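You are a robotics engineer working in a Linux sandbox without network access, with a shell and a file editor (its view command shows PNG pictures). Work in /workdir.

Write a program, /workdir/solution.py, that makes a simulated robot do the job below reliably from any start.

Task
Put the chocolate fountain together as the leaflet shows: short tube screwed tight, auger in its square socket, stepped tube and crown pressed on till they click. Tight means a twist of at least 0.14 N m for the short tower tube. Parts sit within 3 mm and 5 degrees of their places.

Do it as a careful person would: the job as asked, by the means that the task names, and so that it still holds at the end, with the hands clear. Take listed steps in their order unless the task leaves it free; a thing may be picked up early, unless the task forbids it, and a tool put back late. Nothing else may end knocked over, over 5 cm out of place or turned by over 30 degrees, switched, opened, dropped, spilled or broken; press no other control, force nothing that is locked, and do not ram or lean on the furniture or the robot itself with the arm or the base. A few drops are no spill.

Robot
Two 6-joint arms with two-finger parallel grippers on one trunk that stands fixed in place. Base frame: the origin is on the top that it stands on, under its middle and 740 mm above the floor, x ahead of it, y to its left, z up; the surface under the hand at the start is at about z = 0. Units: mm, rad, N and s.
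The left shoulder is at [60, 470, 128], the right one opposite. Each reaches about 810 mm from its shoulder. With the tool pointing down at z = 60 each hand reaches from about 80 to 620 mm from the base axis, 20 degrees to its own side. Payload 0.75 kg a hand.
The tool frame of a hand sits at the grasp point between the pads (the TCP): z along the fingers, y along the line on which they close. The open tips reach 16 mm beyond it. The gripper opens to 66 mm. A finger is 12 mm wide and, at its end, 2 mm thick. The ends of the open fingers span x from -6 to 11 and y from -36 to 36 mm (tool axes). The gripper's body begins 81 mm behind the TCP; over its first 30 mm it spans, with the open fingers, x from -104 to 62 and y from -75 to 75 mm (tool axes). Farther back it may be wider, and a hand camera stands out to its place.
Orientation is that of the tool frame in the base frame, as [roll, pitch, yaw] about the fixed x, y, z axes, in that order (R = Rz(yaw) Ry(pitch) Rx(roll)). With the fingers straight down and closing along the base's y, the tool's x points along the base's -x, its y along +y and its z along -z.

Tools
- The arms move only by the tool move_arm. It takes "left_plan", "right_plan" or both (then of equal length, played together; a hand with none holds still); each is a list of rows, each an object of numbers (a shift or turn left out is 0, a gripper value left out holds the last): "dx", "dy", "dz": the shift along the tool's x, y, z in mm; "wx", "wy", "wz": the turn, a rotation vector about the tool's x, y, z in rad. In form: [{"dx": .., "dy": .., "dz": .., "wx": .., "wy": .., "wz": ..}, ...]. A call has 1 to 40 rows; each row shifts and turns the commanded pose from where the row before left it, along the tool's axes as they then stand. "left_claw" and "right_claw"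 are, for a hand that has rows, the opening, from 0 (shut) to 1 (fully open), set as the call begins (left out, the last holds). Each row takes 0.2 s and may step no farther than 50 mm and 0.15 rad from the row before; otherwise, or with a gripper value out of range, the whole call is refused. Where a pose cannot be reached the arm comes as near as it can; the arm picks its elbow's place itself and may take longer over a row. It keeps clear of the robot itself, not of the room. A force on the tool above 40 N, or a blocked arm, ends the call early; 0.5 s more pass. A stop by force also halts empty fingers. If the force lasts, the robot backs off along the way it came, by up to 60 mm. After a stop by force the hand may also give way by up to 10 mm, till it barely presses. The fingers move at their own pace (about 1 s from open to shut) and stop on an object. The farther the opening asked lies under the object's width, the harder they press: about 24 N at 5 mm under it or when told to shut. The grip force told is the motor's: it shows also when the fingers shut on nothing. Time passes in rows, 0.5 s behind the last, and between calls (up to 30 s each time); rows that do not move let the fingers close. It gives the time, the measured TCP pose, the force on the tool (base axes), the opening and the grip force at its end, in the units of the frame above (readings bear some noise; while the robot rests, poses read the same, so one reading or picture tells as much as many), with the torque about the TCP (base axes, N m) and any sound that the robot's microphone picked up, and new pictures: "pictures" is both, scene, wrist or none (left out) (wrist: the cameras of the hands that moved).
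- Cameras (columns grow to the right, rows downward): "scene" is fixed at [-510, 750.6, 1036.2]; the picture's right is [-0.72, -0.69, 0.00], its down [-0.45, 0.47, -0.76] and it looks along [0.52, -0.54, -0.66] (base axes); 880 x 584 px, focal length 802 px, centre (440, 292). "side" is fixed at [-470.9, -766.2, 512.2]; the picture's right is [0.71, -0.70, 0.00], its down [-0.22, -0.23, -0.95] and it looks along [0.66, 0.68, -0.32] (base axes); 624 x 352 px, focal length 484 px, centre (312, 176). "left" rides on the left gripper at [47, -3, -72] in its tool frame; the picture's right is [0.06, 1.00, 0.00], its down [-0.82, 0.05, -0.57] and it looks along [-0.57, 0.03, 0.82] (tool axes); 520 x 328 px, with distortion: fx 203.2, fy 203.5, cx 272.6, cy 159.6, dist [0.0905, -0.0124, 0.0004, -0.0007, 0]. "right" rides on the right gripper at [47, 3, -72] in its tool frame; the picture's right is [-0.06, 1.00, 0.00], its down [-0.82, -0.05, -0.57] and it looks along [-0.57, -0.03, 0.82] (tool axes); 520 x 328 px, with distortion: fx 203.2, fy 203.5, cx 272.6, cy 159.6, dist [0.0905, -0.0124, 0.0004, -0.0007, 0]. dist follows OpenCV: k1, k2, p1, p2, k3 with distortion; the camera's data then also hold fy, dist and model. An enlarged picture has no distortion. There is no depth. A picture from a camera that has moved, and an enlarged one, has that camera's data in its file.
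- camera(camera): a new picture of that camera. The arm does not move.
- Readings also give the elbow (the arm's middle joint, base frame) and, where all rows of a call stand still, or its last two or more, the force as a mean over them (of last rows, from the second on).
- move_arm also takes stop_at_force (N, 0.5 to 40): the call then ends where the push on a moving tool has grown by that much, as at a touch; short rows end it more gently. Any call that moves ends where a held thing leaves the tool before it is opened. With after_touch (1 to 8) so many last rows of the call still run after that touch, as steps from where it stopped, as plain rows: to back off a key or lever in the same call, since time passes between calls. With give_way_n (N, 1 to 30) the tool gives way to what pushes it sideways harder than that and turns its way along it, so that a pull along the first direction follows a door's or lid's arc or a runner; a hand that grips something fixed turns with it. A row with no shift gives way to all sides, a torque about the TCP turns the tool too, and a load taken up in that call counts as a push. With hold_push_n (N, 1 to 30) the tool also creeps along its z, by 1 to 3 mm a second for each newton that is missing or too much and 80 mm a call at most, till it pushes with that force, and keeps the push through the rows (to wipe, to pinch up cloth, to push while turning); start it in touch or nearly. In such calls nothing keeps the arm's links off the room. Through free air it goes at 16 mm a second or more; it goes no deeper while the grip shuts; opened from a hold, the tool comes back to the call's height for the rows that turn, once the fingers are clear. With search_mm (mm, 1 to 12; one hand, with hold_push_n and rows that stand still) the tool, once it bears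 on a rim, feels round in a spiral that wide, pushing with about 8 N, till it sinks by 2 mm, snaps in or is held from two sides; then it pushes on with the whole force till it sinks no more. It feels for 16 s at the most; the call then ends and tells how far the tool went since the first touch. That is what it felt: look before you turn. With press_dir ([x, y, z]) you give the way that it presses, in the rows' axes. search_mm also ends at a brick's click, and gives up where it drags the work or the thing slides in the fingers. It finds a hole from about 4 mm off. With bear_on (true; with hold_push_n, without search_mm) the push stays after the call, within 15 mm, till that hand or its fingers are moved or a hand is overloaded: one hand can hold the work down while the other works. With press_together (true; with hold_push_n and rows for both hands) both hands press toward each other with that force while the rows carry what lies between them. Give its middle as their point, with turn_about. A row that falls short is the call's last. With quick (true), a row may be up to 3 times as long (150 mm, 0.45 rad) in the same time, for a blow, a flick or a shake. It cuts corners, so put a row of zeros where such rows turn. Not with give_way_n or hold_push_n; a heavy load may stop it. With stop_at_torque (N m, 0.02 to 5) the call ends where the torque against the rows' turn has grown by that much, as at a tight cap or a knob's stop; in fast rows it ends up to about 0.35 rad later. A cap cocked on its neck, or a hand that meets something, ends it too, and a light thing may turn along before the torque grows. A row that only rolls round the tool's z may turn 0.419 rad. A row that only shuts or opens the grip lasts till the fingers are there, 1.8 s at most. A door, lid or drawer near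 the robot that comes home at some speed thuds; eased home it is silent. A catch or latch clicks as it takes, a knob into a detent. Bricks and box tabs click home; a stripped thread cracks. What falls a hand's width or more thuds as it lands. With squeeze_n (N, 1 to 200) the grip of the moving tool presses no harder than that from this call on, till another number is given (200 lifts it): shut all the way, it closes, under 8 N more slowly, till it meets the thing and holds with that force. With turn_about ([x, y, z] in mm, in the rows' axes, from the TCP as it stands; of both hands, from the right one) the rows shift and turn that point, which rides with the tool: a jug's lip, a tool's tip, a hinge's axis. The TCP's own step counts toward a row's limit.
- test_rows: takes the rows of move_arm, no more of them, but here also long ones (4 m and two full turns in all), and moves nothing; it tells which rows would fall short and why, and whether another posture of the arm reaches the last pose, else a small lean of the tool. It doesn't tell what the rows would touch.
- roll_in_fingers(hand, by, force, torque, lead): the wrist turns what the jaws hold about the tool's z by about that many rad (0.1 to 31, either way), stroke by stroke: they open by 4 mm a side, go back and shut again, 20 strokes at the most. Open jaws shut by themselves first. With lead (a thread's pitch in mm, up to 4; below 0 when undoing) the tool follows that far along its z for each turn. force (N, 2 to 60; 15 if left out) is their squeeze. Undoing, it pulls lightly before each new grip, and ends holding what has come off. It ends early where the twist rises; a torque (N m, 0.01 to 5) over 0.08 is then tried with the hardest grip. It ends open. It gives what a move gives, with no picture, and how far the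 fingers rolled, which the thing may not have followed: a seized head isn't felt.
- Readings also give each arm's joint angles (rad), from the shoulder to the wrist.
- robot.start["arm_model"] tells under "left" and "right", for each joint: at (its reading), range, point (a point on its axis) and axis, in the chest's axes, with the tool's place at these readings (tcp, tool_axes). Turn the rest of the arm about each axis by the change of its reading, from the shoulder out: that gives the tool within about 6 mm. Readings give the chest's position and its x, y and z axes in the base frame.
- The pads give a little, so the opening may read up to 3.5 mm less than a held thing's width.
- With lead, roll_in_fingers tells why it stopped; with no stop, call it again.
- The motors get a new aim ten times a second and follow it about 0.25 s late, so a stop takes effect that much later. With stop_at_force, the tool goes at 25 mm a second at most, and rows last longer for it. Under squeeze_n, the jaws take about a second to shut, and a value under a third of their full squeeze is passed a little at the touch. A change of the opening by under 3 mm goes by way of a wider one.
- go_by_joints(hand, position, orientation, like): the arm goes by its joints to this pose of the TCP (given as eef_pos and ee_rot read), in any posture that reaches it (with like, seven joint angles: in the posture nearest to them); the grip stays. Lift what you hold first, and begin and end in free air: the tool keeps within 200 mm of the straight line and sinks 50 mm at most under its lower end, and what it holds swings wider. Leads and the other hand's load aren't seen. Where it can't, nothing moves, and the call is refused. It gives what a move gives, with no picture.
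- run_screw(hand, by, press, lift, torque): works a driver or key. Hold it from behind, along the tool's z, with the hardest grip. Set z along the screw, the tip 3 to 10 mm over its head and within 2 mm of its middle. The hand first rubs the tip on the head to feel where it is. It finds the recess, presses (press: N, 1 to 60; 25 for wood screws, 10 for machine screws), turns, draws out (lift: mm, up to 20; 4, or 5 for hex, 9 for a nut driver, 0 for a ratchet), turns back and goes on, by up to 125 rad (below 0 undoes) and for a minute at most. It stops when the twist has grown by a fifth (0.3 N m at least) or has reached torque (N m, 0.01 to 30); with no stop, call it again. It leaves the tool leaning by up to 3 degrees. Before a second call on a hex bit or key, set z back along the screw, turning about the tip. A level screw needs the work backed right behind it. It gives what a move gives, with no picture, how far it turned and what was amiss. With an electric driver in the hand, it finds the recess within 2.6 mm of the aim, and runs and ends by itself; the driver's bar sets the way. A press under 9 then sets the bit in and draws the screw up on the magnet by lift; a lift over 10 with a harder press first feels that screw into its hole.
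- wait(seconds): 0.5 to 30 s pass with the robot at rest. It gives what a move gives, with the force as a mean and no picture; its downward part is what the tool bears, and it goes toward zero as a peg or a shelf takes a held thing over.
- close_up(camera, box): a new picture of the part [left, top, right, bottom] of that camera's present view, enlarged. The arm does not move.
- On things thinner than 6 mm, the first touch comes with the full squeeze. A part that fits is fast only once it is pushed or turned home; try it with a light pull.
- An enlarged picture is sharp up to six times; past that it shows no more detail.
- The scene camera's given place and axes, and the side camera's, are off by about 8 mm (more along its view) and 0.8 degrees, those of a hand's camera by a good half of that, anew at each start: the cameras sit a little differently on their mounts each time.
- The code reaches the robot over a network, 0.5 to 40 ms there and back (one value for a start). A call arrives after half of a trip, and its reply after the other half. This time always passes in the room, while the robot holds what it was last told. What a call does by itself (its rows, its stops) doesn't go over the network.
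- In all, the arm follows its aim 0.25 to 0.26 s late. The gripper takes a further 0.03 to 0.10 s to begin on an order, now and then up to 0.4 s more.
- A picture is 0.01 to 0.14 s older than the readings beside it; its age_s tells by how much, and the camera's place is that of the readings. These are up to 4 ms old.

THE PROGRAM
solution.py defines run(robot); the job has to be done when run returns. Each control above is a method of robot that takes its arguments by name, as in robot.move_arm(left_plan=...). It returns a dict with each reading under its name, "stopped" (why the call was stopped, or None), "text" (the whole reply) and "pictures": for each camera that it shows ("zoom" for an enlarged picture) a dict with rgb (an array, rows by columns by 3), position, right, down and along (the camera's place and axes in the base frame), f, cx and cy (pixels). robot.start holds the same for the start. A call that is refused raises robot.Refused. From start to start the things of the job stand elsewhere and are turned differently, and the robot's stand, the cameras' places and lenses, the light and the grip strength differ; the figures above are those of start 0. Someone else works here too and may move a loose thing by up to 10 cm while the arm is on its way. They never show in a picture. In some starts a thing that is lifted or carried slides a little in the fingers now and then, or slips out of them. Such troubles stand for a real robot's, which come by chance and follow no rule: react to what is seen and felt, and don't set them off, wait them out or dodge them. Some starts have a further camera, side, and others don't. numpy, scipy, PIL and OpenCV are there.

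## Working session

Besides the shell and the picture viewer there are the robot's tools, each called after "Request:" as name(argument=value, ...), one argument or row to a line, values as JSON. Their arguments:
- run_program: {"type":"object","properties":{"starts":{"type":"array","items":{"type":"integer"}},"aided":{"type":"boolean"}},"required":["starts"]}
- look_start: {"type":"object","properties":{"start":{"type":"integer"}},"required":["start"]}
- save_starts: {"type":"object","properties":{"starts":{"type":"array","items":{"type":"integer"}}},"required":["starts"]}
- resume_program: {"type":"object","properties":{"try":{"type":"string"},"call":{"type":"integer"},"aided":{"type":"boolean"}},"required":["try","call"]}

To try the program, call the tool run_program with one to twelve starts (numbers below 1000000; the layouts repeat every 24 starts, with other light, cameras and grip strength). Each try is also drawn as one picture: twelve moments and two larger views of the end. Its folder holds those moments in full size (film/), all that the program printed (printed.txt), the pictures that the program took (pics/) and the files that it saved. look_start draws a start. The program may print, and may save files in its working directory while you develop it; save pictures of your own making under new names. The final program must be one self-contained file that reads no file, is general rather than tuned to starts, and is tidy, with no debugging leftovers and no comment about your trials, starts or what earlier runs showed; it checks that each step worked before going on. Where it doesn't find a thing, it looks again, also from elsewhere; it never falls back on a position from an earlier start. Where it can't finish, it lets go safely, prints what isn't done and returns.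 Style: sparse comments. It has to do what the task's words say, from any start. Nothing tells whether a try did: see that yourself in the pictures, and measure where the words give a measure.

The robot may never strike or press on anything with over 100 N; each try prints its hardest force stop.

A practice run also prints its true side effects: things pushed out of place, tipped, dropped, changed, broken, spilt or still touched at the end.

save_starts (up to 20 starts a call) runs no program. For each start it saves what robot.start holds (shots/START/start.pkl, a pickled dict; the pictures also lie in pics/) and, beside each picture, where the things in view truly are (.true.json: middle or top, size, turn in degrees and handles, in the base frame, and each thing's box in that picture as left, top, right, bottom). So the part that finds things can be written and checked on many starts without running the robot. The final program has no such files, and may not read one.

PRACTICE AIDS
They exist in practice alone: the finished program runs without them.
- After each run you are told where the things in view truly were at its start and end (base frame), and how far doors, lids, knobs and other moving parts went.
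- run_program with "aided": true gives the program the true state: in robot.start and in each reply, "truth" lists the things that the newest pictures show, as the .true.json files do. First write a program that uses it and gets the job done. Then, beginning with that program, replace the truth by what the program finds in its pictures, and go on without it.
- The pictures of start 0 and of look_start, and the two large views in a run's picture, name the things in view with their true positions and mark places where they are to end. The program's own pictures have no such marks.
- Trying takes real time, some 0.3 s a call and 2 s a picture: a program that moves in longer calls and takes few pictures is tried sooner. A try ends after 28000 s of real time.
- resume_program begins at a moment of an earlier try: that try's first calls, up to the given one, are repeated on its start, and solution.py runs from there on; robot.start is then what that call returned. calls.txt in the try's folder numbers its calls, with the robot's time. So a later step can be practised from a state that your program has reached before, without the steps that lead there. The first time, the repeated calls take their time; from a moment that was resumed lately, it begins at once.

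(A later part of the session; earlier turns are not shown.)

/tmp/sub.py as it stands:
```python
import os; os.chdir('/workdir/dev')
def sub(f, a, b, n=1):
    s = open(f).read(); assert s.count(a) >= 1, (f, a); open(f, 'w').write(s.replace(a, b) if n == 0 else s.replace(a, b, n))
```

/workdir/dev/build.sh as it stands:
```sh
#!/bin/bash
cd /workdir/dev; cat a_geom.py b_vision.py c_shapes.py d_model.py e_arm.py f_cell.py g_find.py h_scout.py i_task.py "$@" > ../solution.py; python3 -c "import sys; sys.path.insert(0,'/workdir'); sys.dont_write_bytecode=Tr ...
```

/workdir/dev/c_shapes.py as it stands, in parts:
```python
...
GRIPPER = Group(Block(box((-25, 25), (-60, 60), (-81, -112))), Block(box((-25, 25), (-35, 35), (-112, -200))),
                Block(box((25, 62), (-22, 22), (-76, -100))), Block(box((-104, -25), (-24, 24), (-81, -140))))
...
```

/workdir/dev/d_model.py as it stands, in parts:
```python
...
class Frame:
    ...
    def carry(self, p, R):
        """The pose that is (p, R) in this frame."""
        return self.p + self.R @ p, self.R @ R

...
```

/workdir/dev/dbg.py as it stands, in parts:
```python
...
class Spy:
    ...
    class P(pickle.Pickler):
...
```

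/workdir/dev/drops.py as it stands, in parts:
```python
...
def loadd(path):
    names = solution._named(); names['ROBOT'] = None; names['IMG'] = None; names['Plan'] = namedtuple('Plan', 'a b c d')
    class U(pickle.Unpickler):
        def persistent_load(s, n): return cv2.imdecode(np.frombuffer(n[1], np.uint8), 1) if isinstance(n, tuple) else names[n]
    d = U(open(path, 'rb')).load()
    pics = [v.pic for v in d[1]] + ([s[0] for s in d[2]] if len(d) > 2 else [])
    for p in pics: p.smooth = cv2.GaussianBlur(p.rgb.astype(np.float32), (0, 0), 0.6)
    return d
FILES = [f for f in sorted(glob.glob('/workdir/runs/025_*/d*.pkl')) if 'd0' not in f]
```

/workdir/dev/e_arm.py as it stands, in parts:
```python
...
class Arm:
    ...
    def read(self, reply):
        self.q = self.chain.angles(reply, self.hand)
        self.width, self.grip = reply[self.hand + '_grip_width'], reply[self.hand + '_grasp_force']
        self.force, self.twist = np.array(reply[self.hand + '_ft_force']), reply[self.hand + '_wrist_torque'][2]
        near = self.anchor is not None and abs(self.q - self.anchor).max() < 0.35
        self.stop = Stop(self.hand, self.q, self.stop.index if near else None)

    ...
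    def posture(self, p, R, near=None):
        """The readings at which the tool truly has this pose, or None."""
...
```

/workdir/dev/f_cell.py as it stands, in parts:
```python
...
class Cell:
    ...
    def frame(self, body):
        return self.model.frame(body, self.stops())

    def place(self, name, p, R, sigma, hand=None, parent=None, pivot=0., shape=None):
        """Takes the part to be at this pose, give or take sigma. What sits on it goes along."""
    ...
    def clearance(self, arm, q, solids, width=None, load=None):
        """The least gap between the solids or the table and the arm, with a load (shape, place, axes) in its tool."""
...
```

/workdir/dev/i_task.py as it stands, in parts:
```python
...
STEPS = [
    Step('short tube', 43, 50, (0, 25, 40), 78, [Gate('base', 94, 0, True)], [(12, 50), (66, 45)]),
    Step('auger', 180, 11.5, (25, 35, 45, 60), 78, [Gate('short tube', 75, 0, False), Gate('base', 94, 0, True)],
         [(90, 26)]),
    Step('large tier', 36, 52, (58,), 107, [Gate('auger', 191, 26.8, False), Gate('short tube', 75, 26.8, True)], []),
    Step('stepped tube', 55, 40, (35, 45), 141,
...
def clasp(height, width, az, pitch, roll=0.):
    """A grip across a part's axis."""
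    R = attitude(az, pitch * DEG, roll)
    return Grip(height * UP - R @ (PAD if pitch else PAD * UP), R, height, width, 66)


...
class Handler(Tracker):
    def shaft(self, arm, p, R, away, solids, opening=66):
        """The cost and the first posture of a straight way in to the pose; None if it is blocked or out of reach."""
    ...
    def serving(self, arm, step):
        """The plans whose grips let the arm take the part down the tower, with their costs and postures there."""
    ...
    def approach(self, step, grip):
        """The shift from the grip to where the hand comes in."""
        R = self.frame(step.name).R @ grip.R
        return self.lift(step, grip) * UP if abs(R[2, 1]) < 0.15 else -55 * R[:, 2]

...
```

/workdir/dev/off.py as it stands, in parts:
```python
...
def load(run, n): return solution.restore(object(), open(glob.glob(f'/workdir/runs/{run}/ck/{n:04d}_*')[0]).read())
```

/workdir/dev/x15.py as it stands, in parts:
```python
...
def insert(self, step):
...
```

```bash
cd /workdir/dev; sed -n 295,335p i_task.py; cat c_shapes.py; cat drops.py
```

```text
        if self.threaded(step) and plan.put is not None:
            arm.slide(*self.upright(base.at(at[2] + 6), step.height, arm.pose()[1]), 5, touch=True)
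        elif skin[:, 2].min() < 60 and self.radius(skin).min() < 108:
            arm.shift(6 * UP + unit((at - base.p) * [1, 1, 0]) * (112 - self.radius(skin).min()), touch=True)
        arm.shift(lift * UP)
        self.track(step)

    def hand_over(self, step):
        cell, (giver, grip, _) = self.cell, self.plan
        taker, (p, R) = cell.other(giver), self.model.local(giver.held)
        cell.park(taker)
        meeting = self.meeting(step, Plan(giver, grip._replace(p=-p @ R, R=R.T), None), self.takers(taker, step))
        if not meeting:
            raise Hidden(f'the {step.name} cannot be handed over')
        _, plan, q = meeting
        log('HAND OVER', q, np.degrees(np.arccos(-plan.grip.R[2, 2])), hands_gap(grip._replace(p=-p @ R, R=R.T), plan.grip))
        cell.travel(giver, q)
        self.track(step)
        self.grasp(step, plan, -55 * (self.frame(step.name).R @ plan.grip.R)[:, 2])
        giver.jaws(grip.opening)
        giver.shift(-60 * giver.pose()[1][:, 2], touch=True)
        self.track(step)
        cell.park(giver)

    def upright(self, point, low, nominal):
        """The tool's pose near nominal that holds the part upright, with its height low at the point."""
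        body = self.plan.arm.held
        p, R = self.model.local(body)
        axes = turn(swing(nominal @ R[:, 2], UP)) @ nominal
        if not body.shape.round:
            axes = turn(UP * wrap(rotvec(self.frame('base').R @ (axes @ R).T)[2], np.pi / 2)) @ axes
        return point - axes @ (p + low * R[:, 2]), axes

    def withdraw(self, arm):
        """Draws an open hand that is at the tower back from it, in the plane between its fingers."""
        p, R, _ = arm.pose()
        if self.radius(p) < 40 and p[2] < self.top() + 25:
            arm.shift(15 * UP + 70 * unit(np.cross(UP, R[:, 1])) - 20 * R[:, 2], touch=True)

    def set_down(self, step):
        """Lowers the held part onto a free spot of the table and lets go of it."""

# ---------------------------------------------------------------- shapes

def ring(r, z, gap, phase=0.):
    n = int(np.clip(2 * np.pi * r / gap, 16, 200))
    a = (np.arange(n) + phase) * 2 * np.pi / n
    return np.stack([r * np.cos(a), r * np.sin(a), z + 0 * a], 1), np.stack([-np.sin(a), np.cos(a), 0 * a], 1)


def line(a, b, gap):
    n = int(np.clip(norm(b - a) / gap, 1, 150))
    return a + np.outer((np.arange(n) + 0.5) / n, b - a), np.tile(unit(b - a), (n, 1))


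def box(xs, ys, zs):
    return np.array([(x, y, z) for z in zs for x in xs for y in ys], float)


class Shape:
    round = True

    def edges(self, eye, gap):
        """The edge points that can be seen from eye, and their tangents."""
        P, T = (np.vstack(a) for a in zip((np.zeros((0, 3)),) * 2, *self.curves(eye, gap)))
        seen = ~self.hides(P, eye)
        return P[seen], T[seen]


class Turned(Shape):
    """A solid of revolution: its section as (radius, height), the corners that show as rings, and the faces
    that show as outlines."""

    def __init__(self, section, rings=(), sides=()):
        self.section, self.rings, self.sides = np.array(section, float), rings, sides
        self.radius, self.height = self.section.max(0)
        self.skin = np.vstack([ring(r, z, 12)[0] for r, z in self.section if r > 0])

    def curves(self, eye, gap):
        for i in self.rings:
            yield ring(*self.section[i], gap, 0.37 * i)
        for i in self.sides:
            a, b = self.section[i], self.section[i + 1]
            dr, dz = unit(b - a)
            c = (dz * a[0] + dr * (eye[2] - a[1])) / (dz * max(np.hypot(*eye[:2]), 1e-6))
            for sign in (-1, 1) if abs(c) < 0.97 else ():
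                out = heading(np.arctan2(eye[1], eye[0]) + sign * np.arccos(c))
                yield line((a[0] + 0.02) * out + a[1] * UP, (b[0] + 0.02) * out + b[1] * UP, gap)

    def hides(self, P, eye):
        a, b = self.section, np.roll(self.section, -1, 0)
        far = norm(eye - P)[:, None]
        D = (eye - P) / far
        dr, dz = (b - a).T
        flat = abs(dz) < 1e-3
        dz = np.where(flat, 1e-3, dz)
        r0, r1 = a[:, 0] + dr / dz * (P[:, 2:] - a[:, 1]), dr / dz * D[:, 2:]
        A = (D[:, :2] ** 2).sum(1)[:, None] - r1 ** 2
        B = (P[:, :2] * D[:, :2]).sum(1)[:, None] - r0 * r1
        disc = B * B - A * ((P[:, :2] ** 2).sum(1)[:, None] - r0 ** 2)
        t = (a[:, 1] - P[:, 2:]) / np.where(abs(D[:, 2:]) < 1e-9, 1e-9, D[:, 2:])
        r = np.hypot(P[:, :1] + t * D[:, :1], P[:, 1:2] + t * D[:, 1:2])
        hit = flat & (t > 0.7) & (t < far) & ((r - a[:, 0]) * (r - b[:, 0]) < 0)
        for sign in (-1, 1):
            t = (sign * np.sqrt(np.maximum(disc, 0)) - B) / np.where(abs(A) < 1e-9, 1e-9, A)
            u = (P[:, 2:] + t * D[:, 2:] - a[:, 1]) / dz
            hit |= ~flat & (disc > 0) & (t > 0.7) & (t < far) & (u >= 0) & (u <= 1)
        return hit.any(1)

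    def distance(self, P):
        """How far the points are outside the shape; below zero inside it."""
        a, d = self.section, np.roll(self.section, -1, 0) - self.section
        e = np.stack([np.hypot(P[:, 0], P[:, 1]), P[:, 2]], 1)[:, None] - a
        gap = norm(e - d * np.clip((e * d).sum(2) / (d * d).sum(1), 0, 1)[..., None]).min(1)
        u = e[..., 1] / np.where(d[:, 1], d[:, 1], 1e-9)
        return np.where(((u >= 0) & (u < 1) & (u * d[:, 0] > e[..., 0])).sum(1) % 2, -gap, gap)


class Tumbled(Turned):
    """A solid of revolution as it shows from any side. Rings that are seen edge-on count by their length in view."""

    def edges(self, eye, gap):
        P, T = super().edges(eye, gap / 3)
        keep = np.diff(np.cumsum(norm(np.cross(unit(P - eye), T))) // 3, prepend=0) > 0
        return P[keep], T[keep]


def rod(radius, low, high, rings=(), sides=()):
    return Turned([(0, low), (radius, low), (radius, high), (0, high)], rings, sides)


class Block(Shape):
    """The convex hull of some corners."""
    round = False

    def __init__(self, corners):
        hull = ConvexHull(corners)
        self.planes = np.unique(hull.equations.round(6), axis=0)
        self.radius, self.height = np.hypot(*corners[:, :2].T).max(), corners[:, 2].max()
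        on = abs(corners @ self.planes[:, :3].T + self.planes[:, 3]) < 1e-3
        self.lines = [(corners[i], corners[j]) for i in hull.vertices for j in hull.vertices
                      if i < j and (on[i] & on[j]).sum() > 1]
        self.skin = np.vstack([corners] + [line(a, b, 12)[0] for a, b in self.lines])

    def curves(self, eye, gap):
        return [line(a, b, gap) for a, b in self.lines]

    def hides(self, P, eye):
        far = norm(eye - P)[:, None]
        rate = (eye - P) / far @ self.planes[:, :3].T
        t = -(P @ self.planes[:, :3].T + self.planes[:, 3] + 0.01) / np.where(abs(rate) < 1e-9, 1e-9, rate)
        return np.where(rate < 0, t, 0.7).max(1, initial=0.7) < np.where(rate < 0, far, np.minimum(t, far)).min(1)

    def distance(self, P):
        return (P @ self.planes[:, :3].T + self.planes[:, 3]).max(1)


class Group(Shape):
    """Shapes that share one frame."""

    def __init__(self, *members):
        self.members, self.round = members, all(m.round for m in members)
        self.radius, self.height = max(m.radius for m in members), max(m.height for m in members)
        self.skin = np.vstack([m.skin for m in members])

    def curves(self, eye, gap):
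        return [c for m in self.members for c in m.curves(eye, gap)]

    def hides(self, P, eye):
        return np.any([m.hides(P, eye) for m in self.members], 0)

    def distance(self, P):
        return np.min([m.distance(P) for m in self.members], 0)


class Flights(Turned):
    """The auger's screw: seven turns, of which the ends run out into the shaft."""
    round = False

    def __init__(self):
        super().__init__([(0, 22), (13, 22), (13, 163), (0, 163)])

    def curves(self, eye, gap):
        a = np.arange(2.5, 14 * np.pi - 2.5, gap / 13)
        for face in (-1, 1):
            yield (np.stack([13 * np.cos(a), 13 * np.sin(a), 22.5 + face + a * 10 / np.pi], 1),
                   unit(np.stack([-13 * np.sin(a), 13 * np.cos(a), 10 / np.pi + 0 * a], 1)))

    def hides(self, P, eye):
        D = unit(eye - P)
        A, B = (D[:, :2] ** 2).sum(1) + 1e-9, (P[:, :2] * D[:, :2]).sum(1)
        half = np.sqrt(np.maximum(B * B - A * ((P[:, :2] ** 2).sum(1) - 169), 0))
        near, far = np.maximum((-B - half) / A, 0), np.clip((-B + half) / A, 0, norm(eye - P))
        Q = P[:, None] + np.linspace(near, far, 7).T[..., None] * D[:, None]
        lap = np.floor((Q[..., 2] - 22.5) / 20 - np.unwrap(np.arctan2(Q[..., 1], Q[..., 0])) / 2 / np.pi)
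        return ((lap[:, 1:] != lap[:, :-1]) & (Q[:, 1:, 2] > 24) & (Q[:, 1:, 2] < 161)).any(1) & (far > near)


class Socket(Turned):
    """The boss of the base, with the square mouth in its top."""
    round = False

    def __init__(self):
        super().__init__([(0, 78), (19.5, 78), (19.5, 91.7), (17.9, 94), (0, 94)], rings=(3,))

    def curves(self, eye, gap):
        c = box((-5.4, 5.4), (-5.4, 5.4), (94,))[[0, 1, 3, 2, 0]]
        return [*super().curves(eye, 2 * gap), *(line(a, b, gap / 2) for a, b in zip(c, c[1:]))]


def tier(rim, collar, neck):
    dome = [(collar + (rim - collar) * u, neck * (1 - u * u)) for u in (1, .75, .4, 0)]
    return Turned(dome + [(collar, neck + 14), (collar - 3, neck + 14), (collar - 3, neck - 1.2)]
                  + [(r - 1.5, max(z - 1.2, 0)) for r, z in dome[2::-1]], rings=(0, 3, 4, 5, 6))


SHAPES = {
    'base': Turned([(0, 0), (70, 5), (70, 72), (90, 80), (104, 104), (97.9, 104), (86, 82.7), (75, 78), (19.5, 78),
                    (19.5, 91.7), (17.9, 94), (0, 94)], rings=(4, 5, 6)),
    'large tier': tier(72, 26, 28),
    'middle tier': tier(58, 23.5, 24),
    'small tier': tier(45, 21, 20),
    'crown': Turned([(21, 0), (21, 16), (27, 22), (27, 32), (25, 32), (25, 22.7), (14.4, 15), (18, 14), (18, 0)],
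                    rings=(0, 3, 4, 5, 6)),
    'short tube': Turned([(25, 0), (25, 55), (22.5, 55), (22.5, 74), (21.5, 75), (19.65, 75), (18.7, 74),
                          (18.7, 62.5), (15.3, 62.5), (15.3, 0)], rings=range(1, 9)),
    'stepped tube': Turned([(18, 0), (18, 12), (22.5, 12), (22.5, 36), (20, 36), (20, 74), (17.5, 74), (17.5, 111),
                            (16.7, 112), (15.2, 112), (15.2, 0)], rings=(2, 3, 4, 5, 6, 8, 9)),
    'stand': Block(box((-40, 40), (-40, 40), (0, 21))),
    'auger': Group(Turned([(0, 16), (5.75, 16), (5.75, 189.5), (4.6, 191), (0, 191)], rings=(3,), sides=(1,)),
                   Flights(), Block(box((-5, 5), (-5, 5), (0, 16)))),
}
TUMBLED = {
    **{name: Tumbled(shape.section, shape.rings, range(4)) for name, shape in SHAPES.items() if 'tier' in name},
    'crown': Tumbled(SHAPES['crown'].section, (0, 2, 3, 4, 5, 6, 8), (0, 1, 2)),
    'short tube': Tumbled(SHAPES['short tube'].section, (0, 1, 2, 3, 5, 8, 9), (0, 2)),
    'stepped tube': Tumbled(SHAPES['stepped tube'].section, (0, 2, 3, 4, 5, 6, 8, 9, 10), (0, 2, 4, 6)),
    'auger': SHAPES['auger'],
}
SOCKET = Socket()

# The robot's own bulk; the gripper and its shut fingers are in tool axes.
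GRIPPER = Group(Block(box((-25, 25), (-60, 60), (-81, -112))), Block(box((-25, 25), (-35, 35), (-112, -200))),
                Block(box((25, 62), (-22, 22), (-76, -100))), Block(box((-104, -25), (-24, 24), (-81, -140))))
FINGERS = [Block(np.r_[box((-2.5, 8), (0, 2.5 * s), (16.3,)), box((-25, 31), (0, 24 * s), (-52,)),
                       box((-18, 24), (0, 26 * s), (-81,))]) for s in (1, -1)]
UPPER_ARM, FOREARM = rod(30, 0, 306), rod(32, 0, 300)
ARM_FOOT = Turned([(0, 0), (115, 0), (115, 22), (75, 22), (75, 80), (50, 80), (50, 150), (0, 150)])
MAST_FOOT, MAST = rod(47, 0, 85), rod(30, 40, 800)

import sys; sys.dont_write_bytecode=True; sys.path.insert(0,'/workdir')
from solution import *
import solution, glob, pickle
def loadd(path):
    names = solution._named(); names['ROBOT'] = None; names['IMG'] = None; names['Plan'] = namedtuple('Plan', 'a b c d')
    class U(pickle.Unpickler):
        def persistent_load(s, n): return cv2.imdecode(np.frombuffer(n[1], np.uint8), 1) if isinstance(n, tuple) else names[n]
    d = U(open(path, 'rb')).load()
    pics = [v.pic for v in d[1]] + ([s[0] for s in d[2]] if len(d) > 2 else [])
    for p in pics: p.smooth = cv2.GaussianBlur(p.rgb.astype(np.float32), (0, 0), 0.6)
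    return d
FILES = [f for f in sorted(glob.glob('/workdir/runs/025_*/d*.pkl')) if 'd0' not in f]
```

```bash
cd /workdir/dev; ./build.sh dbg.py x15.py; cat > /tmp/t5.py <<'E'
import sys; sys.path.insert(0,'/workdir/dev')
from drops import *
import time, pickle, os
solution.log = lambda *a: None
for i in map(int, sys.argv[1:]):
    job, views, shots, name, tr, at = loadd(FILES[i])
    step = next(s for s in STEPS if s.name == name)
    job.cell.fixtures = [q for q in job.cell.fixtures if not (isinstance(q[0], Turned) and len(q[0].section) == 4 and tuple(q[0].section[3]) == (0, 60))]
    p, R = pickle.load(open(f'/tmp/pose{i}.pkl', 'rb'))
    job.cell.place(name, p, R, [1]*6)
    at = job.frame(name); print(i, at.p, at.R[:,2], 'top', at.at(180), 'base', job.frame('base').p)
    solids = job.cell.solids([job.parts[name]])
    for arm in job.cell.arms.values():
        for plans in job.serving(arm, step):
            g = plans[0][1].grip; P, RR = at.carry(g.p, g.R)
            if RR[2,2] < -0.35:
                q = arm.posture(P, RR)
                print(arm.hand, round(np.degrees(np.arccos(-g.R[2,2]))), RR[:,2], RR[2,1].round(2), 'low', (P[2] + (GRIPPER.skin @ RR[2]).min()).round(), q, q is not None and job.cell.clearance(arm, q, solids, 66).round(1), job.shaft(arm, P, RR, job.approach(step, g), solids, 66) is not None)
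E
python3 /tmp/t5.py 5 13
```

```text
5 [ 255.36 -123.68   12.41] [ 0.82 -0.58 -0.01] top [ 402.31 -227.62   10.14] base [302.63  -1.64   0.1 ]
left 25 [-0.85  0.37 -0.37] -0.44 low -55.0 None False False
left 25 [-0.79  0.46 -0.4 ] -0.19 low -54.0 None False False
left 25 [-0.73  0.55 -0.41] 0.07 low -52.0 None False False
left 25 [-0.66  0.64 -0.39] 0.32 low -55.0 None False False
left 35 [-0.89  0.17 -0.42] -0.66 low -34.0 None False False
left 35 [-0.82  0.27 -0.5 ] -0.44 low -34.0 None False False
left 35 [-0.74  0.39 -0.55] -0.19 low -31.0 None False False
left 35 [-0.65  0.51 -0.56] 0.07 low -29.0 None False False
left 35 [-0.57  0.63 -0.53] 0.32 low -33.0 None False False
left 35 [-0.49  0.74 -0.47] 0.56 low -35.0 None False False
left 35 [-0.42  0.83 -0.37] 0.75 low -33.0 None False False
left 45 [-0.92 -0.07 -0.39] -0.83 low -18.0 None False False
left 45 [-0.85  0.03 -0.52] -0.66 low -16.0 None False False
left 45 [-0.76  0.16 -0.63] -0.44 low -13.0 None False False
left 45 [-0.66  0.3  -0.68] -0.19 low -8.0 None False False
left 45 [-0.56  0.45 -0.7 ] 0.07 low -5.0 None False False
left 45 [-0.45  0.6  -0.66] 0.32 low -11.0 None False False
left 45 [-0.36  0.73 -0.58] 0.56 low -15.0 None False False
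left 45 [-0.27  0.85 -0.46] 0.75 low -17.0 None False False
left 60 [-0.83 -0.29 -0.48] -0.83 low -5.0 None False False
left 60 [-0.74 -0.17 -0.65] -0.66 low 11.0 None False False
left 60 [-0.64 -0.02 -0.77] -0.44 low 20.0 None False False
left 60 [-0.51  0.16 -0.84] -0.19 low 28.0 None False False
left 60 [-0.38  0.34 -0.86] 0.07 low 31.0 None False False
left 60 [-0.25  0.52 -0.81] 0.32 low 24.0 None False False
left 60 [-0.14  0.69 -0.71] 0.56 low 15.0 None False False
left 60 [-0.04  0.83 -0.56] 0.75 low 6.0 None False False
left 60 [ 0.04  0.93 -0.37] 0.9 low -16.0 None False False
right 25 [-0.83  0.4  -0.38] -0.35 low -55.0 [0.28 0.97 1.15 0.8  1.93 1.07] -50.8 False
right 25 [-0.77  0.49 -0.41] -0.1 low -52.0 [0.26 0.9  1.27 0.84 1.82 0.8 ] -48.2 False
right 25 [-0.7   0.58 -0.41] 0.16 low -53.0 [0.23 0.86 1.38 0.9  1.73 0.53] -49.2 False
right 25 [-0.64  0.67 -0.37] 0.41 low -55.0 [0.2  0.83 1.46 0.97 1.67 0.24] -50.8 False
right 35 [-0.93  0.11 -0.35] -0.77 low -33.0 None False False
right 35 [-0.87  0.2  -0.46] -0.58 low -35.0 [0.35 1.01 1.   0.65 2.04 1.33] -30.6 False
right 35 [-0.79  0.31 -0.53] -0.35 low -34.0 [0.32 0.9  1.17 0.68 1.86 1.07] -29.5 False
right 35 [-0.71  0.43 -0.56] -0.1 low -30.0 [0.29 0.81 1.33 0.73 1.71 0.81] -25.5 False
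right 35 [-0.62  0.55 -0.56] 0.16 low -31.0 [0.25 0.75 1.47 0.82 1.58 0.54] -26.7 False
right 35 [-0.54  0.67 -0.51] 0.41 low -34.0 [0.21 0.71 1.59 0.94 1.49 0.24] -30.0 False
right 35 [-0.46  0.77 -0.43] 0.63 low -34.0 [ 0.17  0.7   1.68  1.07  1.45 -0.07] -30.4 False
right 45 [-0.9  -0.04 -0.44] -0.77 low -18.0 None False False
right 45 [-0.82  0.08 -0.57] -0.58 low -15.0 [0.4  0.98 0.99 0.52 2.01 1.31] -13.7 False
right 45 [-0.73  0.21 -0.65] -0.35 low -11.0 [0.37 0.84 1.21 0.55 1.79 1.08] -7.1 False
right 45 [-0.63  0.36 -0.69] -0.1 low -6.0 [0.33 0.73 1.4  0.63 1.59 0.84] -1.7 False
right 45 [-0.52  0.51 -0.69] 0.16 low -7.0 [0.28 0.64 1.56 0.75 1.42 0.57] -3.1 False
right 45 [-0.42  0.65 -0.64] 0.41 low -12.0 [0.23 0.59 1.71 0.91 1.31 0.26] -8.5 False
right 45 [-0.32  0.78 -0.54] 0.63 low -16.0 [ 0.18  0.58  1.82  1.09  1.26 -0.09] -15.2 False
right 45 [-0.25  0.88 -0.4 ] 0.81 low -18.0 [ 0.13  0.62  1.9   1.27  1.29 -0.44] -19.8 False
right 60 [-0.8  -0.25 -0.54] -0.77 low 3.0 None False False
right 60 [-0.71 -0.12 -0.7 ] -0.58 low 14.0 [0.48 0.92 1.02 0.31 1.95 1.29] -13.8 False
right 60 [-0.59  0.04 -0.8 ] -0.35 low 23.0 [0.45 0.74 1.27 0.37 1.66 1.12] -6.8 False
right 60 [-0.47  0.22 -0.86] -0.1 low 30.0 [0.4  0.6  1.49 0.47 1.41 0.92] 1.7 False
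right 60 [-0.34  0.41 -0.85] 0.16 low 29.0 [0.35 0.5  1.7  0.62 1.18 0.66] -0.4 False
right 60 [-0.21  0.59 -0.78] 0.41 low 21.0 [0.28 0.43 1.87 0.86 1.02 0.31] -8.6 False
right 60 [-0.1   0.74 -0.66] 0.63 low 12.0 [ 0.22  0.42  2.01  1.16  0.97 -0.12] -15.2 False
right 60 [-0.01  0.87 -0.5 ] 0.81 low -2.0 [ 0.16  0.47  2.11  1.45  1.03 -0.56] -19.9 False
13 [  29.14 -182.99   12.75] [ 0.72  0.69 -0.  ] top [158.88 -58.22  12.55] base [298.27  -1.04  -0.01]
left 25 [-0.56 -0.73 -0.4 ] -0.34 low -51.0 [1.06 0.7  1.74 1.56 1.   0.48] -46.9 False
left 25 [-0.63 -0.65 -0.42] -0.08 low -48.0 [1.04 0.73 1.64 1.41 1.07 0.84] -44.0 False
left 25 [-0.71 -0.57 -0.41] 0.18 low -50.0 [1.03 0.79 1.52 1.3  1.18 1.17] -45.6 False
left 25 [-0.78 -0.5  -0.38] 0.43 low -51.0 [1.02 0.86 1.41 1.25 1.31 1.47] -46.9 False
left 35 [-0.29 -0.88 -0.37] -0.76 low -29.0 [ 1.14  0.6   1.98  2.07  0.82 -0.38] -25.1 False
left 35 [-0.37 -0.8  -0.47] -0.57 low -31.0 [1.12 0.59 1.89 1.76 0.76 0.12] -26.7 False
left 35 [-0.46 -0.71 -0.54] -0.34 low -29.0 [1.1  0.61 1.77 1.45 0.82 0.61] -25.4 False
left 35 [-0.56 -0.6  -0.57] -0.08 low -25.0 [1.08 0.66 1.63 1.23 0.95 1.02] -28.6 False
left 35 [-0.66 -0.49 -0.56] 0.18 low -27.0 [1.07 0.74 1.48 1.11 1.12 1.34] -33.4 False
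left 35 [-0.76 -0.39 -0.52] 0.43 low -30.0 [1.05 0.84 1.31 1.06 1.31 1.62] -34.0 False
left 35 [-0.85 -0.3  -0.44] 0.65 low -30.0 [1.04 0.96 1.14 1.06 1.5  1.88] -32.4 False
left 45 [-0.14 -0.88 -0.46] -0.76 low -14.0 [ 1.22  0.53  2.03  2.28  0.62 -0.49] -25.9 False
left 45 [-0.23 -0.78 -0.58] -0.57 low -11.0 [1.19 0.51 1.92 1.74 0.54 0.19] -26.2 False
left 45 [-0.35 -0.66 -0.67] -0.34 low -7.0 [1.16 0.55 1.78 1.26 0.65 0.82] -26.1 False
left 45 [-0.47 -0.53 -0.7 ] -0.08 low -1.0 [1.13 0.62 1.6  1.   0.86 1.24] -25.5 False
left 45 [-0.6  -0.4  -0.69] 0.18 low -4.0 [1.11 0.72 1.41 0.89 1.11 1.53] -26.8 False
left 45 [-0.72 -0.27 -0.64] 0.43 low -9.0 [1.09 0.85 1.19 0.87 1.36 1.78] -30.6 False
left 45 [-0.83 -0.16 -0.54] 0.65 low -12.0 [1.07 1.01 0.96 0.91 1.6  2.01] -34.6 False
left 45 [-0.91 -0.07 -0.4 ] 0.82 low -14.0 None False False
left 60 [ 0.18 -0.91 -0.37] -0.9 low -14.0 None False False
left 60 [ 0.1  -0.82 -0.56] -0.76 low 8.0 [ 1.35  0.46  2.05  2.85  0.34 -0.92] -16.2 False
left 60 [-0.02 -0.7  -0.71] -0.57 low 19.0 [1.31 0.45 1.91 1.41 0.2  0.61] -20.3 False
left 60 [-0.16 -0.56 -0.82] -0.34 low 28.0 [1.26 0.49 1.74 0.72 0.49 1.4 ] -28.9 False
left 60 [-0.31 -0.4  -0.86] -0.08 low 35.0 [1.22 0.59 1.52 0.59 0.83 1.64] -34.7 False
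left 60 [-0.47 -0.23 -0.85] 0.18 low 32.0 [1.18 0.73 1.27 0.58 1.17 1.81] -32.3 False
left 60 [-0.62 -0.08 -0.78] 0.43 low 24.0 [1.16 0.91 0.97 0.62 1.5  1.97] -34.9 False
left 60 [-0.75  0.06 -0.66] 0.65 low 16.0 [1.13 1.17 0.55 0.72 1.84 2.21] -27.0 False
left 60 [-0.86  0.17 -0.49] 0.82 low -1.0 None False False
right 25 [-0.51 -0.77 -0.37] -0.47 low -51.0 None False False
right 25 [-0.59 -0.7  -0.41] -0.23 low -50.0 None False False
right 25 [-0.66 -0.62 -0.42] 0.03 low -47.0 None False False
right 25 [-0.74 -0.54 -0.4 ] 0.29 low -51.0 None False False
right 25 [-0.81 -0.47 -0.36] 0.52 low -50.0 None False False
right 35 [-0.88 -0.27 -0.39] 0.73 low -30.0 [ 1.05  1.01  1.06  0.73  1.95 -0.21] -33.8 False
right 35 [-0.32 -0.85 -0.42] -0.69 low -30.0 None False False
right 35 [-0.4  -0.76 -0.5 ] -0.47 low -30.0 None False False
right 35 [-0.5  -0.66 -0.56] -0.23 low -28.0 None False False
right 35 [-0.6  -0.56 -0.57] 0.03 low -24.0 [1.18 1.06 0.82 0.39 2.1  0.45] -30.9 False
right 35 [-0.7  -0.45 -0.55] 0.29 low -29.0 [1.13 1.02 0.93 0.5  2.01 0.24] -33.2 False
right 35 [-0.8  -0.35 -0.49] 0.52 low -31.0 [1.09 1.   1.01 0.61 1.96 0.02] -32.7 False
right 45 [-0.87 -0.12 -0.48] 0.73 low -13.0 [ 1.02  0.88  1.26  0.73  1.75 -0.26] -34.0 False
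right 45 [-0.09 -0.92 -0.37] -0.85 low -15.0 None False False
right 45 [-0.17 -0.84 -0.51] -0.69 low -13.0 None False False
right 45 [-0.28 -0.73 -0.62] -0.47 low -9.0 None False False
right 45 [-0.4  -0.61 -0.69] -0.23 low -5.0 [1.26 1.   0.86 0.19 2.03 0.61] -26.7 False
right 45 [-0.52 -0.48 -0.71] 0.03 low -0.0 [1.2  0.92 1.01 0.32 1.89 0.41] -24.4 False
right 45 [-0.65 -0.34 -0.68] 0.29 low -6.0 [1.14 0.87 1.13 0.45 1.79 0.2 ] -30.5 False
right 45 [-0.77 -0.22 -0.6 ] 0.52 low -10.0 [ 1.07  0.86  1.21  0.59  1.75 -0.03] -31.4 False
right 60 [-0.8   0.11 -0.59] 0.73 low 12.0 [ 0.99  0.7   1.54  0.79  1.45 -0.34] -31.1 False
right 60 [-0.89  0.2  -0.41] 0.88 low -10.0 [ 0.94  0.77  1.56  0.96  1.52 -0.58] -32.3 False
right 60 [ 0.15 -0.88 -0.45] -0.85 low -5.0 None False False
right 60 [ 0.05 -0.78 -0.63] -0.69 low 14.0 [ 1.43  1.09  0.73 -0.23  2.16  0.83] -15.1 False
right 60 [-0.08 -0.64 -0.76] -0.47 low 23.0 [ 1.38  0.93  0.95 -0.08  1.93  0.74] -24.0 False
right 60 [-0.22 -0.49 -0.84] -0.23 low 31.0 [1.31 0.81 1.13 0.06 1.74 0.59] -32.2 False
right 60 [-0.38 -0.33 -0.87] 0.03 low 36.0 [1.23 0.72 1.28 0.22 1.58 0.4 ] -33.2 False
right 60 [-0.53 -0.17 -0.83] 0.29 low 29.0 [1.15 0.67 1.39 0.41 1.47 0.17] -32.6 False
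right 60 [-0.68 -0.02 -0.74] 0.52 low 21.0 [ 1.07  0.66  1.48  0.6   1.43 -0.08] -32.3 False
```

```bash
cd /workdir/dev; cat > /tmp/e.py <<'E'
exec(open('/tmp/sub.py').read())
sub('i_task.py', "R, height, width, 66)", "R, height, width, min(width + 30, 66))")
E
python3 /tmp/e.py; ./build.sh dbg.py x15.py; python3 /tmp/t4.py 5 13
```

```text
5 auger 90 right h 180 pitch 60  direct z [-0.47  0.22 -0.86] 1s low -3.0
13 auger 90 right h 90 pitch 120 flip via z [ 0.37  0.33 -0.87] 31s low -0.0
      meet [ 135. -181.  277.] [ 0.72 -0.38  2.14  1.06  1.42  1.26] z [-0.55  0.68 -0.48] [ 0.09 -0.65 -0.75] gap 64 4s
```

Request:
run_program(
  starts=[0,1,2,3,4,5,8,9],
  aided=true,
)

```text
start 0: the program ran to its end; ended at 859 s after 316 calls; force stops 0; side effects: cf auger on the floor; picture: runs/026_start0/film.png
truly, at the start (base frame, mm): fountain auger middle [132.0, -268.0, 101.0], turned -108.0 degrees; large fountain tier middle [355.0, 213.0, 21.0], turned 3.0 degrees; middle fountain tier middle [275.0, -200.0, 19.0], turned -163.0 degrees; small fountain tier middle [431.0, -436.0, 17.0], turned 7.0 degrees; short tower tube middle [445.0, -221.0, 38.0], turned 94.0 degrees; stepped tower tube middle [112.0, -58.0, 56.0], turned -27.0 degrees; fountain crown middle [95.0, 254.0, 16.0], turned 42.0 degrees; fountain base middle [300.0, 0.0, 52.0], turned -90.0 degrees; fountain leaflet middle [562.0, 207.0, 133.0], turned -92.0 degrees; auger stand middle [132.0, -268.0, 11.0], turned -108.0 degrees
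truly, at the end (base frame, mm): large fountain tier middle [355.0, 213.0, 21.0], turned 3.0 degrees; middle fountain tier middle [275.0, -200.0, 19.0], turned -163.0 degrees; small fountain tier middle [431.0, -436.0, 17.0], turned 7.0 degrees; short tower tube middle [300.0, 0.0, 116.0], turned -56.0 degrees; stepped tower tube middle [112.0, -58.0, 56.0], turned -27.0 degrees; fountain crown middle [95.0, 254.0, 16.0], turned 42.0 degrees; auger stand middle [133.0, -271.0, 11.0], turned -109.0 degrees
{'crown', 'large tier', 'auger'}
auger Lost('forced')
auger Trouble('the auger is not to be found')
auger Trouble('the auger is not to be found')
auger Trouble('the auger is not to be found')
FAILED Trouble('the auger is not to be found')
real 1940 cpu 630

start 1: the program ran to its end; ended at 331 s after 145 calls; force stops 0; side effects: none; picture: runs/026_start1/film.png
truly, at the start (base frame, mm): fountain auger middle [159.0, -334.0, 101.0], turned -114.0 degrees; large fountain tier middle [347.0, 222.0, 21.0], turned -44.0 degrees; middle fountain tier middle [519.0, -161.0, 19.0], turned 16.0 degrees; small fountain tier middle [304.0, -304.0, 17.0], turned 10.0 degrees; short tower tube middle [90.0, -203.0, 38.0], turned -126.0 degrees; stepped tower tube middle [147.0, 256.0, 56.0], turned 92.0 degrees; fountain crown middle [294.0, 397.0, 16.0], turned 128.0 degrees; fountain base middle [300.0, 0.0, 52.0], turned -90.0 degrees; auger stand middle [159.0, -334.0, 11.0], turned -114.0 degrees; fountain leaflet middle [585.0, 317.0, 133.0], turned -91.0 degrees
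truly, at the end (base frame, mm): fountain auger middle [159.0, -334.0, 101.0], turned -114.0 degrees; large fountain tier middle [347.0, 222.0, 21.0], turned -44.0 degrees; middle fountain tier middle [519.0, -161.0, 19.0], turned 16.0 degrees; small fountain tier middle [285.0, -360.0, 17.0], turned 5.0 degrees; short tower tube middle [215.0, -244.0, 25.0], turned -139.0 degrees; stepped tower tube middle [147.0, 256.0, 56.0], turned 92.0 degrees; fountain crown middle [294.0, 397.0, 16.0], turned 128.0 degrees; auger stand middle [159.0, -334.0, 11.0], turned -114.0 degrees; fountain leaflet middle [585.0, 317.0, 133.0], turned -91.0 degrees
{'short tube', 'crown', 'large tier'}
short tube Lost('forced')
short tube Trouble('no grip takes the short tube to the tower')
short tube Trouble('no grip takes the short tube to the tower')
short tube Trouble('no grip takes the short tube to the tower')
FAILED Trouble('no grip takes the short tube to the tower')
real 747 cpu 160

start 2: the program ran to its end; ended at 982 s after 589 calls; force stops 0; side effects: cf auger is still touched; picture: runs/026_start2/film.png
truly, at the start (base frame, mm): fountain auger middle [159.0, -254.0, 101.0], turned -76.0 degrees; large fountain tier middle [294.0, 195.0, 21.0], turned 56.0 degrees; middle fountain tier middle [500.0, -281.0, 19.0], turned 178.0 degrees; small fountain tier middle [334.0, -500.0, 17.0], turned 163.0 degrees; short tower tube middle [143.0, -31.0, 38.0], turned -34.0 degrees; stepped tower tube middle [118.0, 111.0, 56.0], turned 144.0 degrees; fountain crown middle [328.0, 345.0, 16.0], turned 83.0 degrees; fountain base middle [300.0, -50.0, 52.0], turned -90.0 degrees; auger stand middle [159.0, -254.0, 11.0], turned -76.0 degrees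; fountain leaflet middle [596.0, 291.0, 133.0], turned -92.0 degrees
truly, at the end (base frame, mm): fountain auger middle [299.0, -50.0, 188.0], turned -144.0 degrees; large fountain tier middle [294.0, 195.0, 21.0], turned 56.0 degrees; middle fountain tier middle [500.0, -281.0, 19.0], turned 178.0 degrees; small fountain tier middle [334.0, -500.0, 17.0], turned 163.0 degrees; short tower tube middle [300.0, -50.0, 116.0], turned 161.0 degrees; stepped tower tube middle [118.0, 111.0, 56.0], turned 144.0 degrees; fountain crown middle [328.0, 345.0, 16.0], turned 83.0 degrees; fountain base middle [300.0, -50.0, 52.0], turned -90.0 degrees; auger stand middle [159.0, -254.0, 11.0], turned -76.0 degrees
{'stepped tube', 'crown', 'auger'}
auger Lost('forced')
auger Trouble('the auger does not go onto the base')
auger Trouble('the auger does not go onto the base')
auger Trouble('the auger does not go onto the base')
FAILED Trouble('the auger does not go onto the base')
real 2175 cpu 453

start 3: the program ran to its end; ended at 636 s after 266 calls; force stops 0; side effects: cf lower on the floor; picture: runs/026_start3/film.png
truly, at the start (base frame, mm): fountain auger middle [87.0, -116.0, 101.0], turned -75.0 degrees; large fountain tier middle [287.0, 288.0, 21.0], turned -105.0 degrees; middle fountain tier middle [478.0, -182.0, 19.0], turned 80.0 degrees; small fountain tier middle [207.0, -153.0, 17.0], turned 7.0 degrees; short tower tube middle [157.0, -295.0, 38.0], turned -137.0 degrees; stepped tower tube middle [100.0, 46.0, 56.0], turned -96.0 degrees; fountain crown middle [107.0, 172.0, 16.0], turned 89.0 degrees; auger stand middle [87.0, -116.0, 11.0], turned -75.0 degrees; fountain base middle [300.0, 50.0, 52.0], turned -90.0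 degrees; fountain leaflet middle [573.0, 246.0, 133.0], turned -88.0 degrees
truly, at the end (base frame, mm): fountain auger middle [87.0, -116.0, 101.0], turned -75.0 degrees; large fountain tier middle [287.0, 288.0, 21.0], turned -105.0 degrees; middle fountain tier middle [478.0, -182.0, 19.0], turned 80.0 degrees; small fountain tier middle [195.0, -163.0, 17.0], turned 4.0 degrees; short tower tube middle [647.0, -594.0, -715.0], turned 163.0 degrees; stepped tower tube middle [100.0, 46.0, 56.0], turned -96.0 degrees; fountain crown middle [107.0, 172.0, 16.0], turned 89.0 degrees
{'stepped tube', 'short tube', 'large tier'}
short tube Lost('forced')
short tube Trouble('the short tube is not to be found')
short tube Trouble('the short tube is not to be found')
short tube Trouble('the short tube is not to be found')
FAILED Trouble('the short tube is not to be found')
real 1206 cpu 225

start 4: the program ran to its end; ended at 1832 s after 769 calls; force stops 0; side effects: none; picture: runs/026_start4/film.png
truly, at the start (base frame, mm): fountain auger middle [137.0, -176.0, 101.0], turned -114.0 degrees; large fountain tier middle [296.0, 230.0, 21.0], turned 172.0 degrees; middle fountain tier middle [368.0, -227.0, 19.0], turned 132.0 degrees; small fountain tier middle [388.0, -400.0, 17.0], turned -139.0 degrees; short tower tube middle [502.0, -297.0, 38.0], turned 82.0 degrees; stepped tower tube middle [253.0, 365.0, 56.0], turned 28.0 degrees; fountain crown middle [114.0, 284.0, 16.0], turned 106.0 degrees; fountain base middle [300.0, 0.0, 52.0], turned -90.0 degrees; fountain leaflet middle [545.0, 314.0, 133.0], turned -92.0 degrees; auger stand middle [137.0, -176.0, 11.0], turned -114.0 degrees
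truly, at the end (base frame, mm): fountain auger middle [300.0, 0.0, 174.0], turned 87.0 degrees; large fountain tier middle [300.0, -1.0, 128.0], turned 126.0 degrees; middle fountain tier middle [300.0, 0.0, 174.0], turned -166.0 degrees; small fountain tier middle [300.0, 0.0, 214.0], turned 75.0 degrees; short tower tube middle [300.0, 0.0, 116.0], turned -53.0 degrees; stepped tower tube middle [300.0, 0.0, 197.0], turned -90.0 degrees; fountain crown middle [300.0, 0.0, 257.0], turned 87.0 degrees; fountain leaflet middle [545.0, 314.0, 133.0], turned -92.0 degrees
{'auger', 'small tier', 'crown'}
auger Lost('forced')
small tier Moved('small tier')
small tier Lost('forced')
crown Lost('forced')
crown Moved('crown')
crown Moved('crown')
ALL DONE 2
real 3321 cpu 1000

start 5: the program ran to its end; ended at 1287 s after 635 calls; force stops 0; side effects: none; picture: runs/026_start5/film.png
truly, at the start (base frame, mm): fountain auger middle [98.0, -260.0, 101.0], turned -99.0 degrees; large fountain tier middle [310.0, 267.0, 21.0], turned -84.0 degrees; middle fountain tier middle [453.0, -196.0, 19.0], turned 83.0 degrees; small fountain tier middle [243.0, -438.0, 17.0], turned -90.0 degrees; short tower tube middle [213.0, -167.0, 38.0], turned -87.0 degrees; stepped tower tube middle [171.0, 156.0, 56.0], turned 53.0 degrees; fountain crown middle [133.0, 288.0, 16.0], turned 94.0 degrees; fountain base middle [300.0, 0.0, 52.0], turned -90.0 degrees; fountain leaflet middle [580.0, 295.0, 133.0], turned -92.0 degrees; auger stand middle [98.0, -260.0, 11.0], turned -99.0 degrees
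truly, at the end (base frame, mm): fountain auger middle [300.0, 0.0, 174.0], turned -177.0 degrees; large fountain tier middle [300.0, 0.0, 128.0], turned -37.0 degrees; middle fountain tier middle [301.0, 1.0, 174.0], turned 144.0 degrees; small fountain tier middle [299.0, 1.0, 214.0], turned 52.0 degrees; short tower tube middle [300.0, 0.0, 116.0], turned -170.0 degrees; stepped tower tube middle [300.0, 0.0, 197.0], turned 54.0 degrees; fountain crown middle [300.0, 0.0, 257.0], turned -160.0 degrees
{'large tier', 'short tube', 'auger'}
short tube Lost('forced')
auger Lost('forced')
large tier Lost('forced')
ALL DONE 2
real 2488 cpu 530

start 8: the program ran to its end; ended at 1599 s after 681 calls; force stops 0; side effects: cf lower was dropped, not set down; cf upper was dropped, not set down; cf large was dropped, not set down; picture: runs/026_start8/film.png
truly, at the start (base frame, mm): fountain auger middle [198.0, -263.0, 101.0], turned -86.0 degrees; large fountain tier middle [348.0, 347.0, 21.0], turned -153.0 degrees; middle fountain tier middle [390.0, -210.0, 19.0], turned 36.0 degrees; small fountain tier middle [260.0, -435.0, 17.0], turned -57.0 degrees; short tower tube middle [167.0, -152.0, 38.0], turned -178.0 degrees; stepped tower tube middle [210.0, 529.0, 56.0], turned -34.0 degrees; fountain crown middle [178.0, 305.0, 16.0], turned -30.0 degrees; fountain base middle [300.0, 50.0, 52.0], turned -90.0 degrees; auger stand middle [198.0, -263.0, 11.0], turned -86.0 degrees; fountain leaflet middle [596.0, 303.0, 133.0], turned -89.0 degrees
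truly, at the end (base frame, mm): fountain auger middle [300.0, 50.0, 174.0], turned -95.0 degrees; large fountain tier middle [300.0, 50.0, 128.0], turned 9.0 degrees; middle fountain tier middle [390.0, -210.0, 19.0], turned 36.0 degrees; small fountain tier middle [260.0, -435.0, 17.0], turned -57.0 degrees; short tower tube middle [300.0, 50.0, 116.0], turned -161.0 degrees; stepped tower tube middle [108.0, 296.0, 21.0], turned 28.0 degrees; fountain crown middle [178.0, 305.0, 16.0], turned -30.0 degrees; auger stand middle [197.0, -263.0, 11.0], turned -86.0 degrees
{'stepped tube', 'large tier', 'short tube'}
short tube Lost('forced')
large tier Lost('forced')
stepped tube Hidden('the stepped tube does not show in the hand')
stepped tube Lost('a part has left the left hand')
stepped tube Lost('forced')
stepped tube Trouble('the stepped tube is not to be found')
stepped tube Trouble('the stepped tube is not to be found')
stepped tube Trouble('the stepped tube is not to be found')
FAILED Trouble('the stepped tube is not to be found')
real 2619 cpu 570

start 9: the program ran to its end; ended at 1584 s after 808 calls; force stops 0; side effects: cf crown on the floor; picture: runs/026_start9/film.png
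truly, at the start (base frame, mm): fountain auger middle [135.0, -332.0, 101.0], turned -111.0 degrees; large fountain tier middle [315.0, 212.0, 21.0], turned 80.0 degrees; middle fountain tier middle [458.0, -283.0, 19.0], turned -86.0 degrees; small fountain tier middle [297.0, -368.0, 17.0], turned 71.0 degrees; short tower tube middle [272.0, -257.0, 38.0], turned 174.0 degrees; stepped tower tube middle [159.0, 159.0, 56.0], turned -27.0 degrees; fountain crown middle [197.0, 358.0, 16.0], turned -79.0 degrees; auger stand middle [135.0, -332.0, 11.0], turned -111.0 degrees; fountain base middle [300.0, -50.0, 52.0], turned -90.0 degrees; fountain leaflet middle [557.0, 174.0, 133.0], turned -102.0 degrees
truly, at the end (base frame, mm): fountain auger middle [300.0, -50.0, 174.0], turned 5.0 degrees; large fountain tier middle [300.0, -50.0, 128.0], turned 110.0 degrees; middle fountain tier middle [301.0, -50.0, 174.0], turned -32.0 degrees; small fountain tier middle [301.0, -50.0, 214.0], turned 173.0 degrees; stepped tower tube middle [300.0, -50.0, 197.0], turned -61.0 degrees; fountain crown middle [-214.0, 1452.0, -715.0], turned -20.0 degrees; fountain leaflet middle [557.0, 174.0, 133.0], turned -102.0 degrees; fountain base middle [300.0, -50.0, 52.0], turned -90.0 degrees; auger stand middle [125.0, -336.0, 11.0], turned -112.0 degrees
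{'auger', 'short tube', 'crown'}
short tube Lost('forced')
auger Moved('auger')
auger Lost('forced')
auger Askew('the auger does not sit right')
large tier Lost('a part has left the left hand')
middle tier Lost('a part has left the right hand')
small tier Lost('the small tier is not in the hand')
crown Lost('forced')
crown Trouble('the left arm does not reach [300. 240.  19.]')
crown Hidden('the crown does not show in the hand')
crown Trouble('the left arm does not reach [300. 240.  19.]')
crown Hidden('the crown does not show in the hand')
crown Trouble('the left arm does not reach [300. 240.  19.]')
FAILED Trouble('the left arm does not reach [300. 240.  19.]')
real 2793 cpu 647
```

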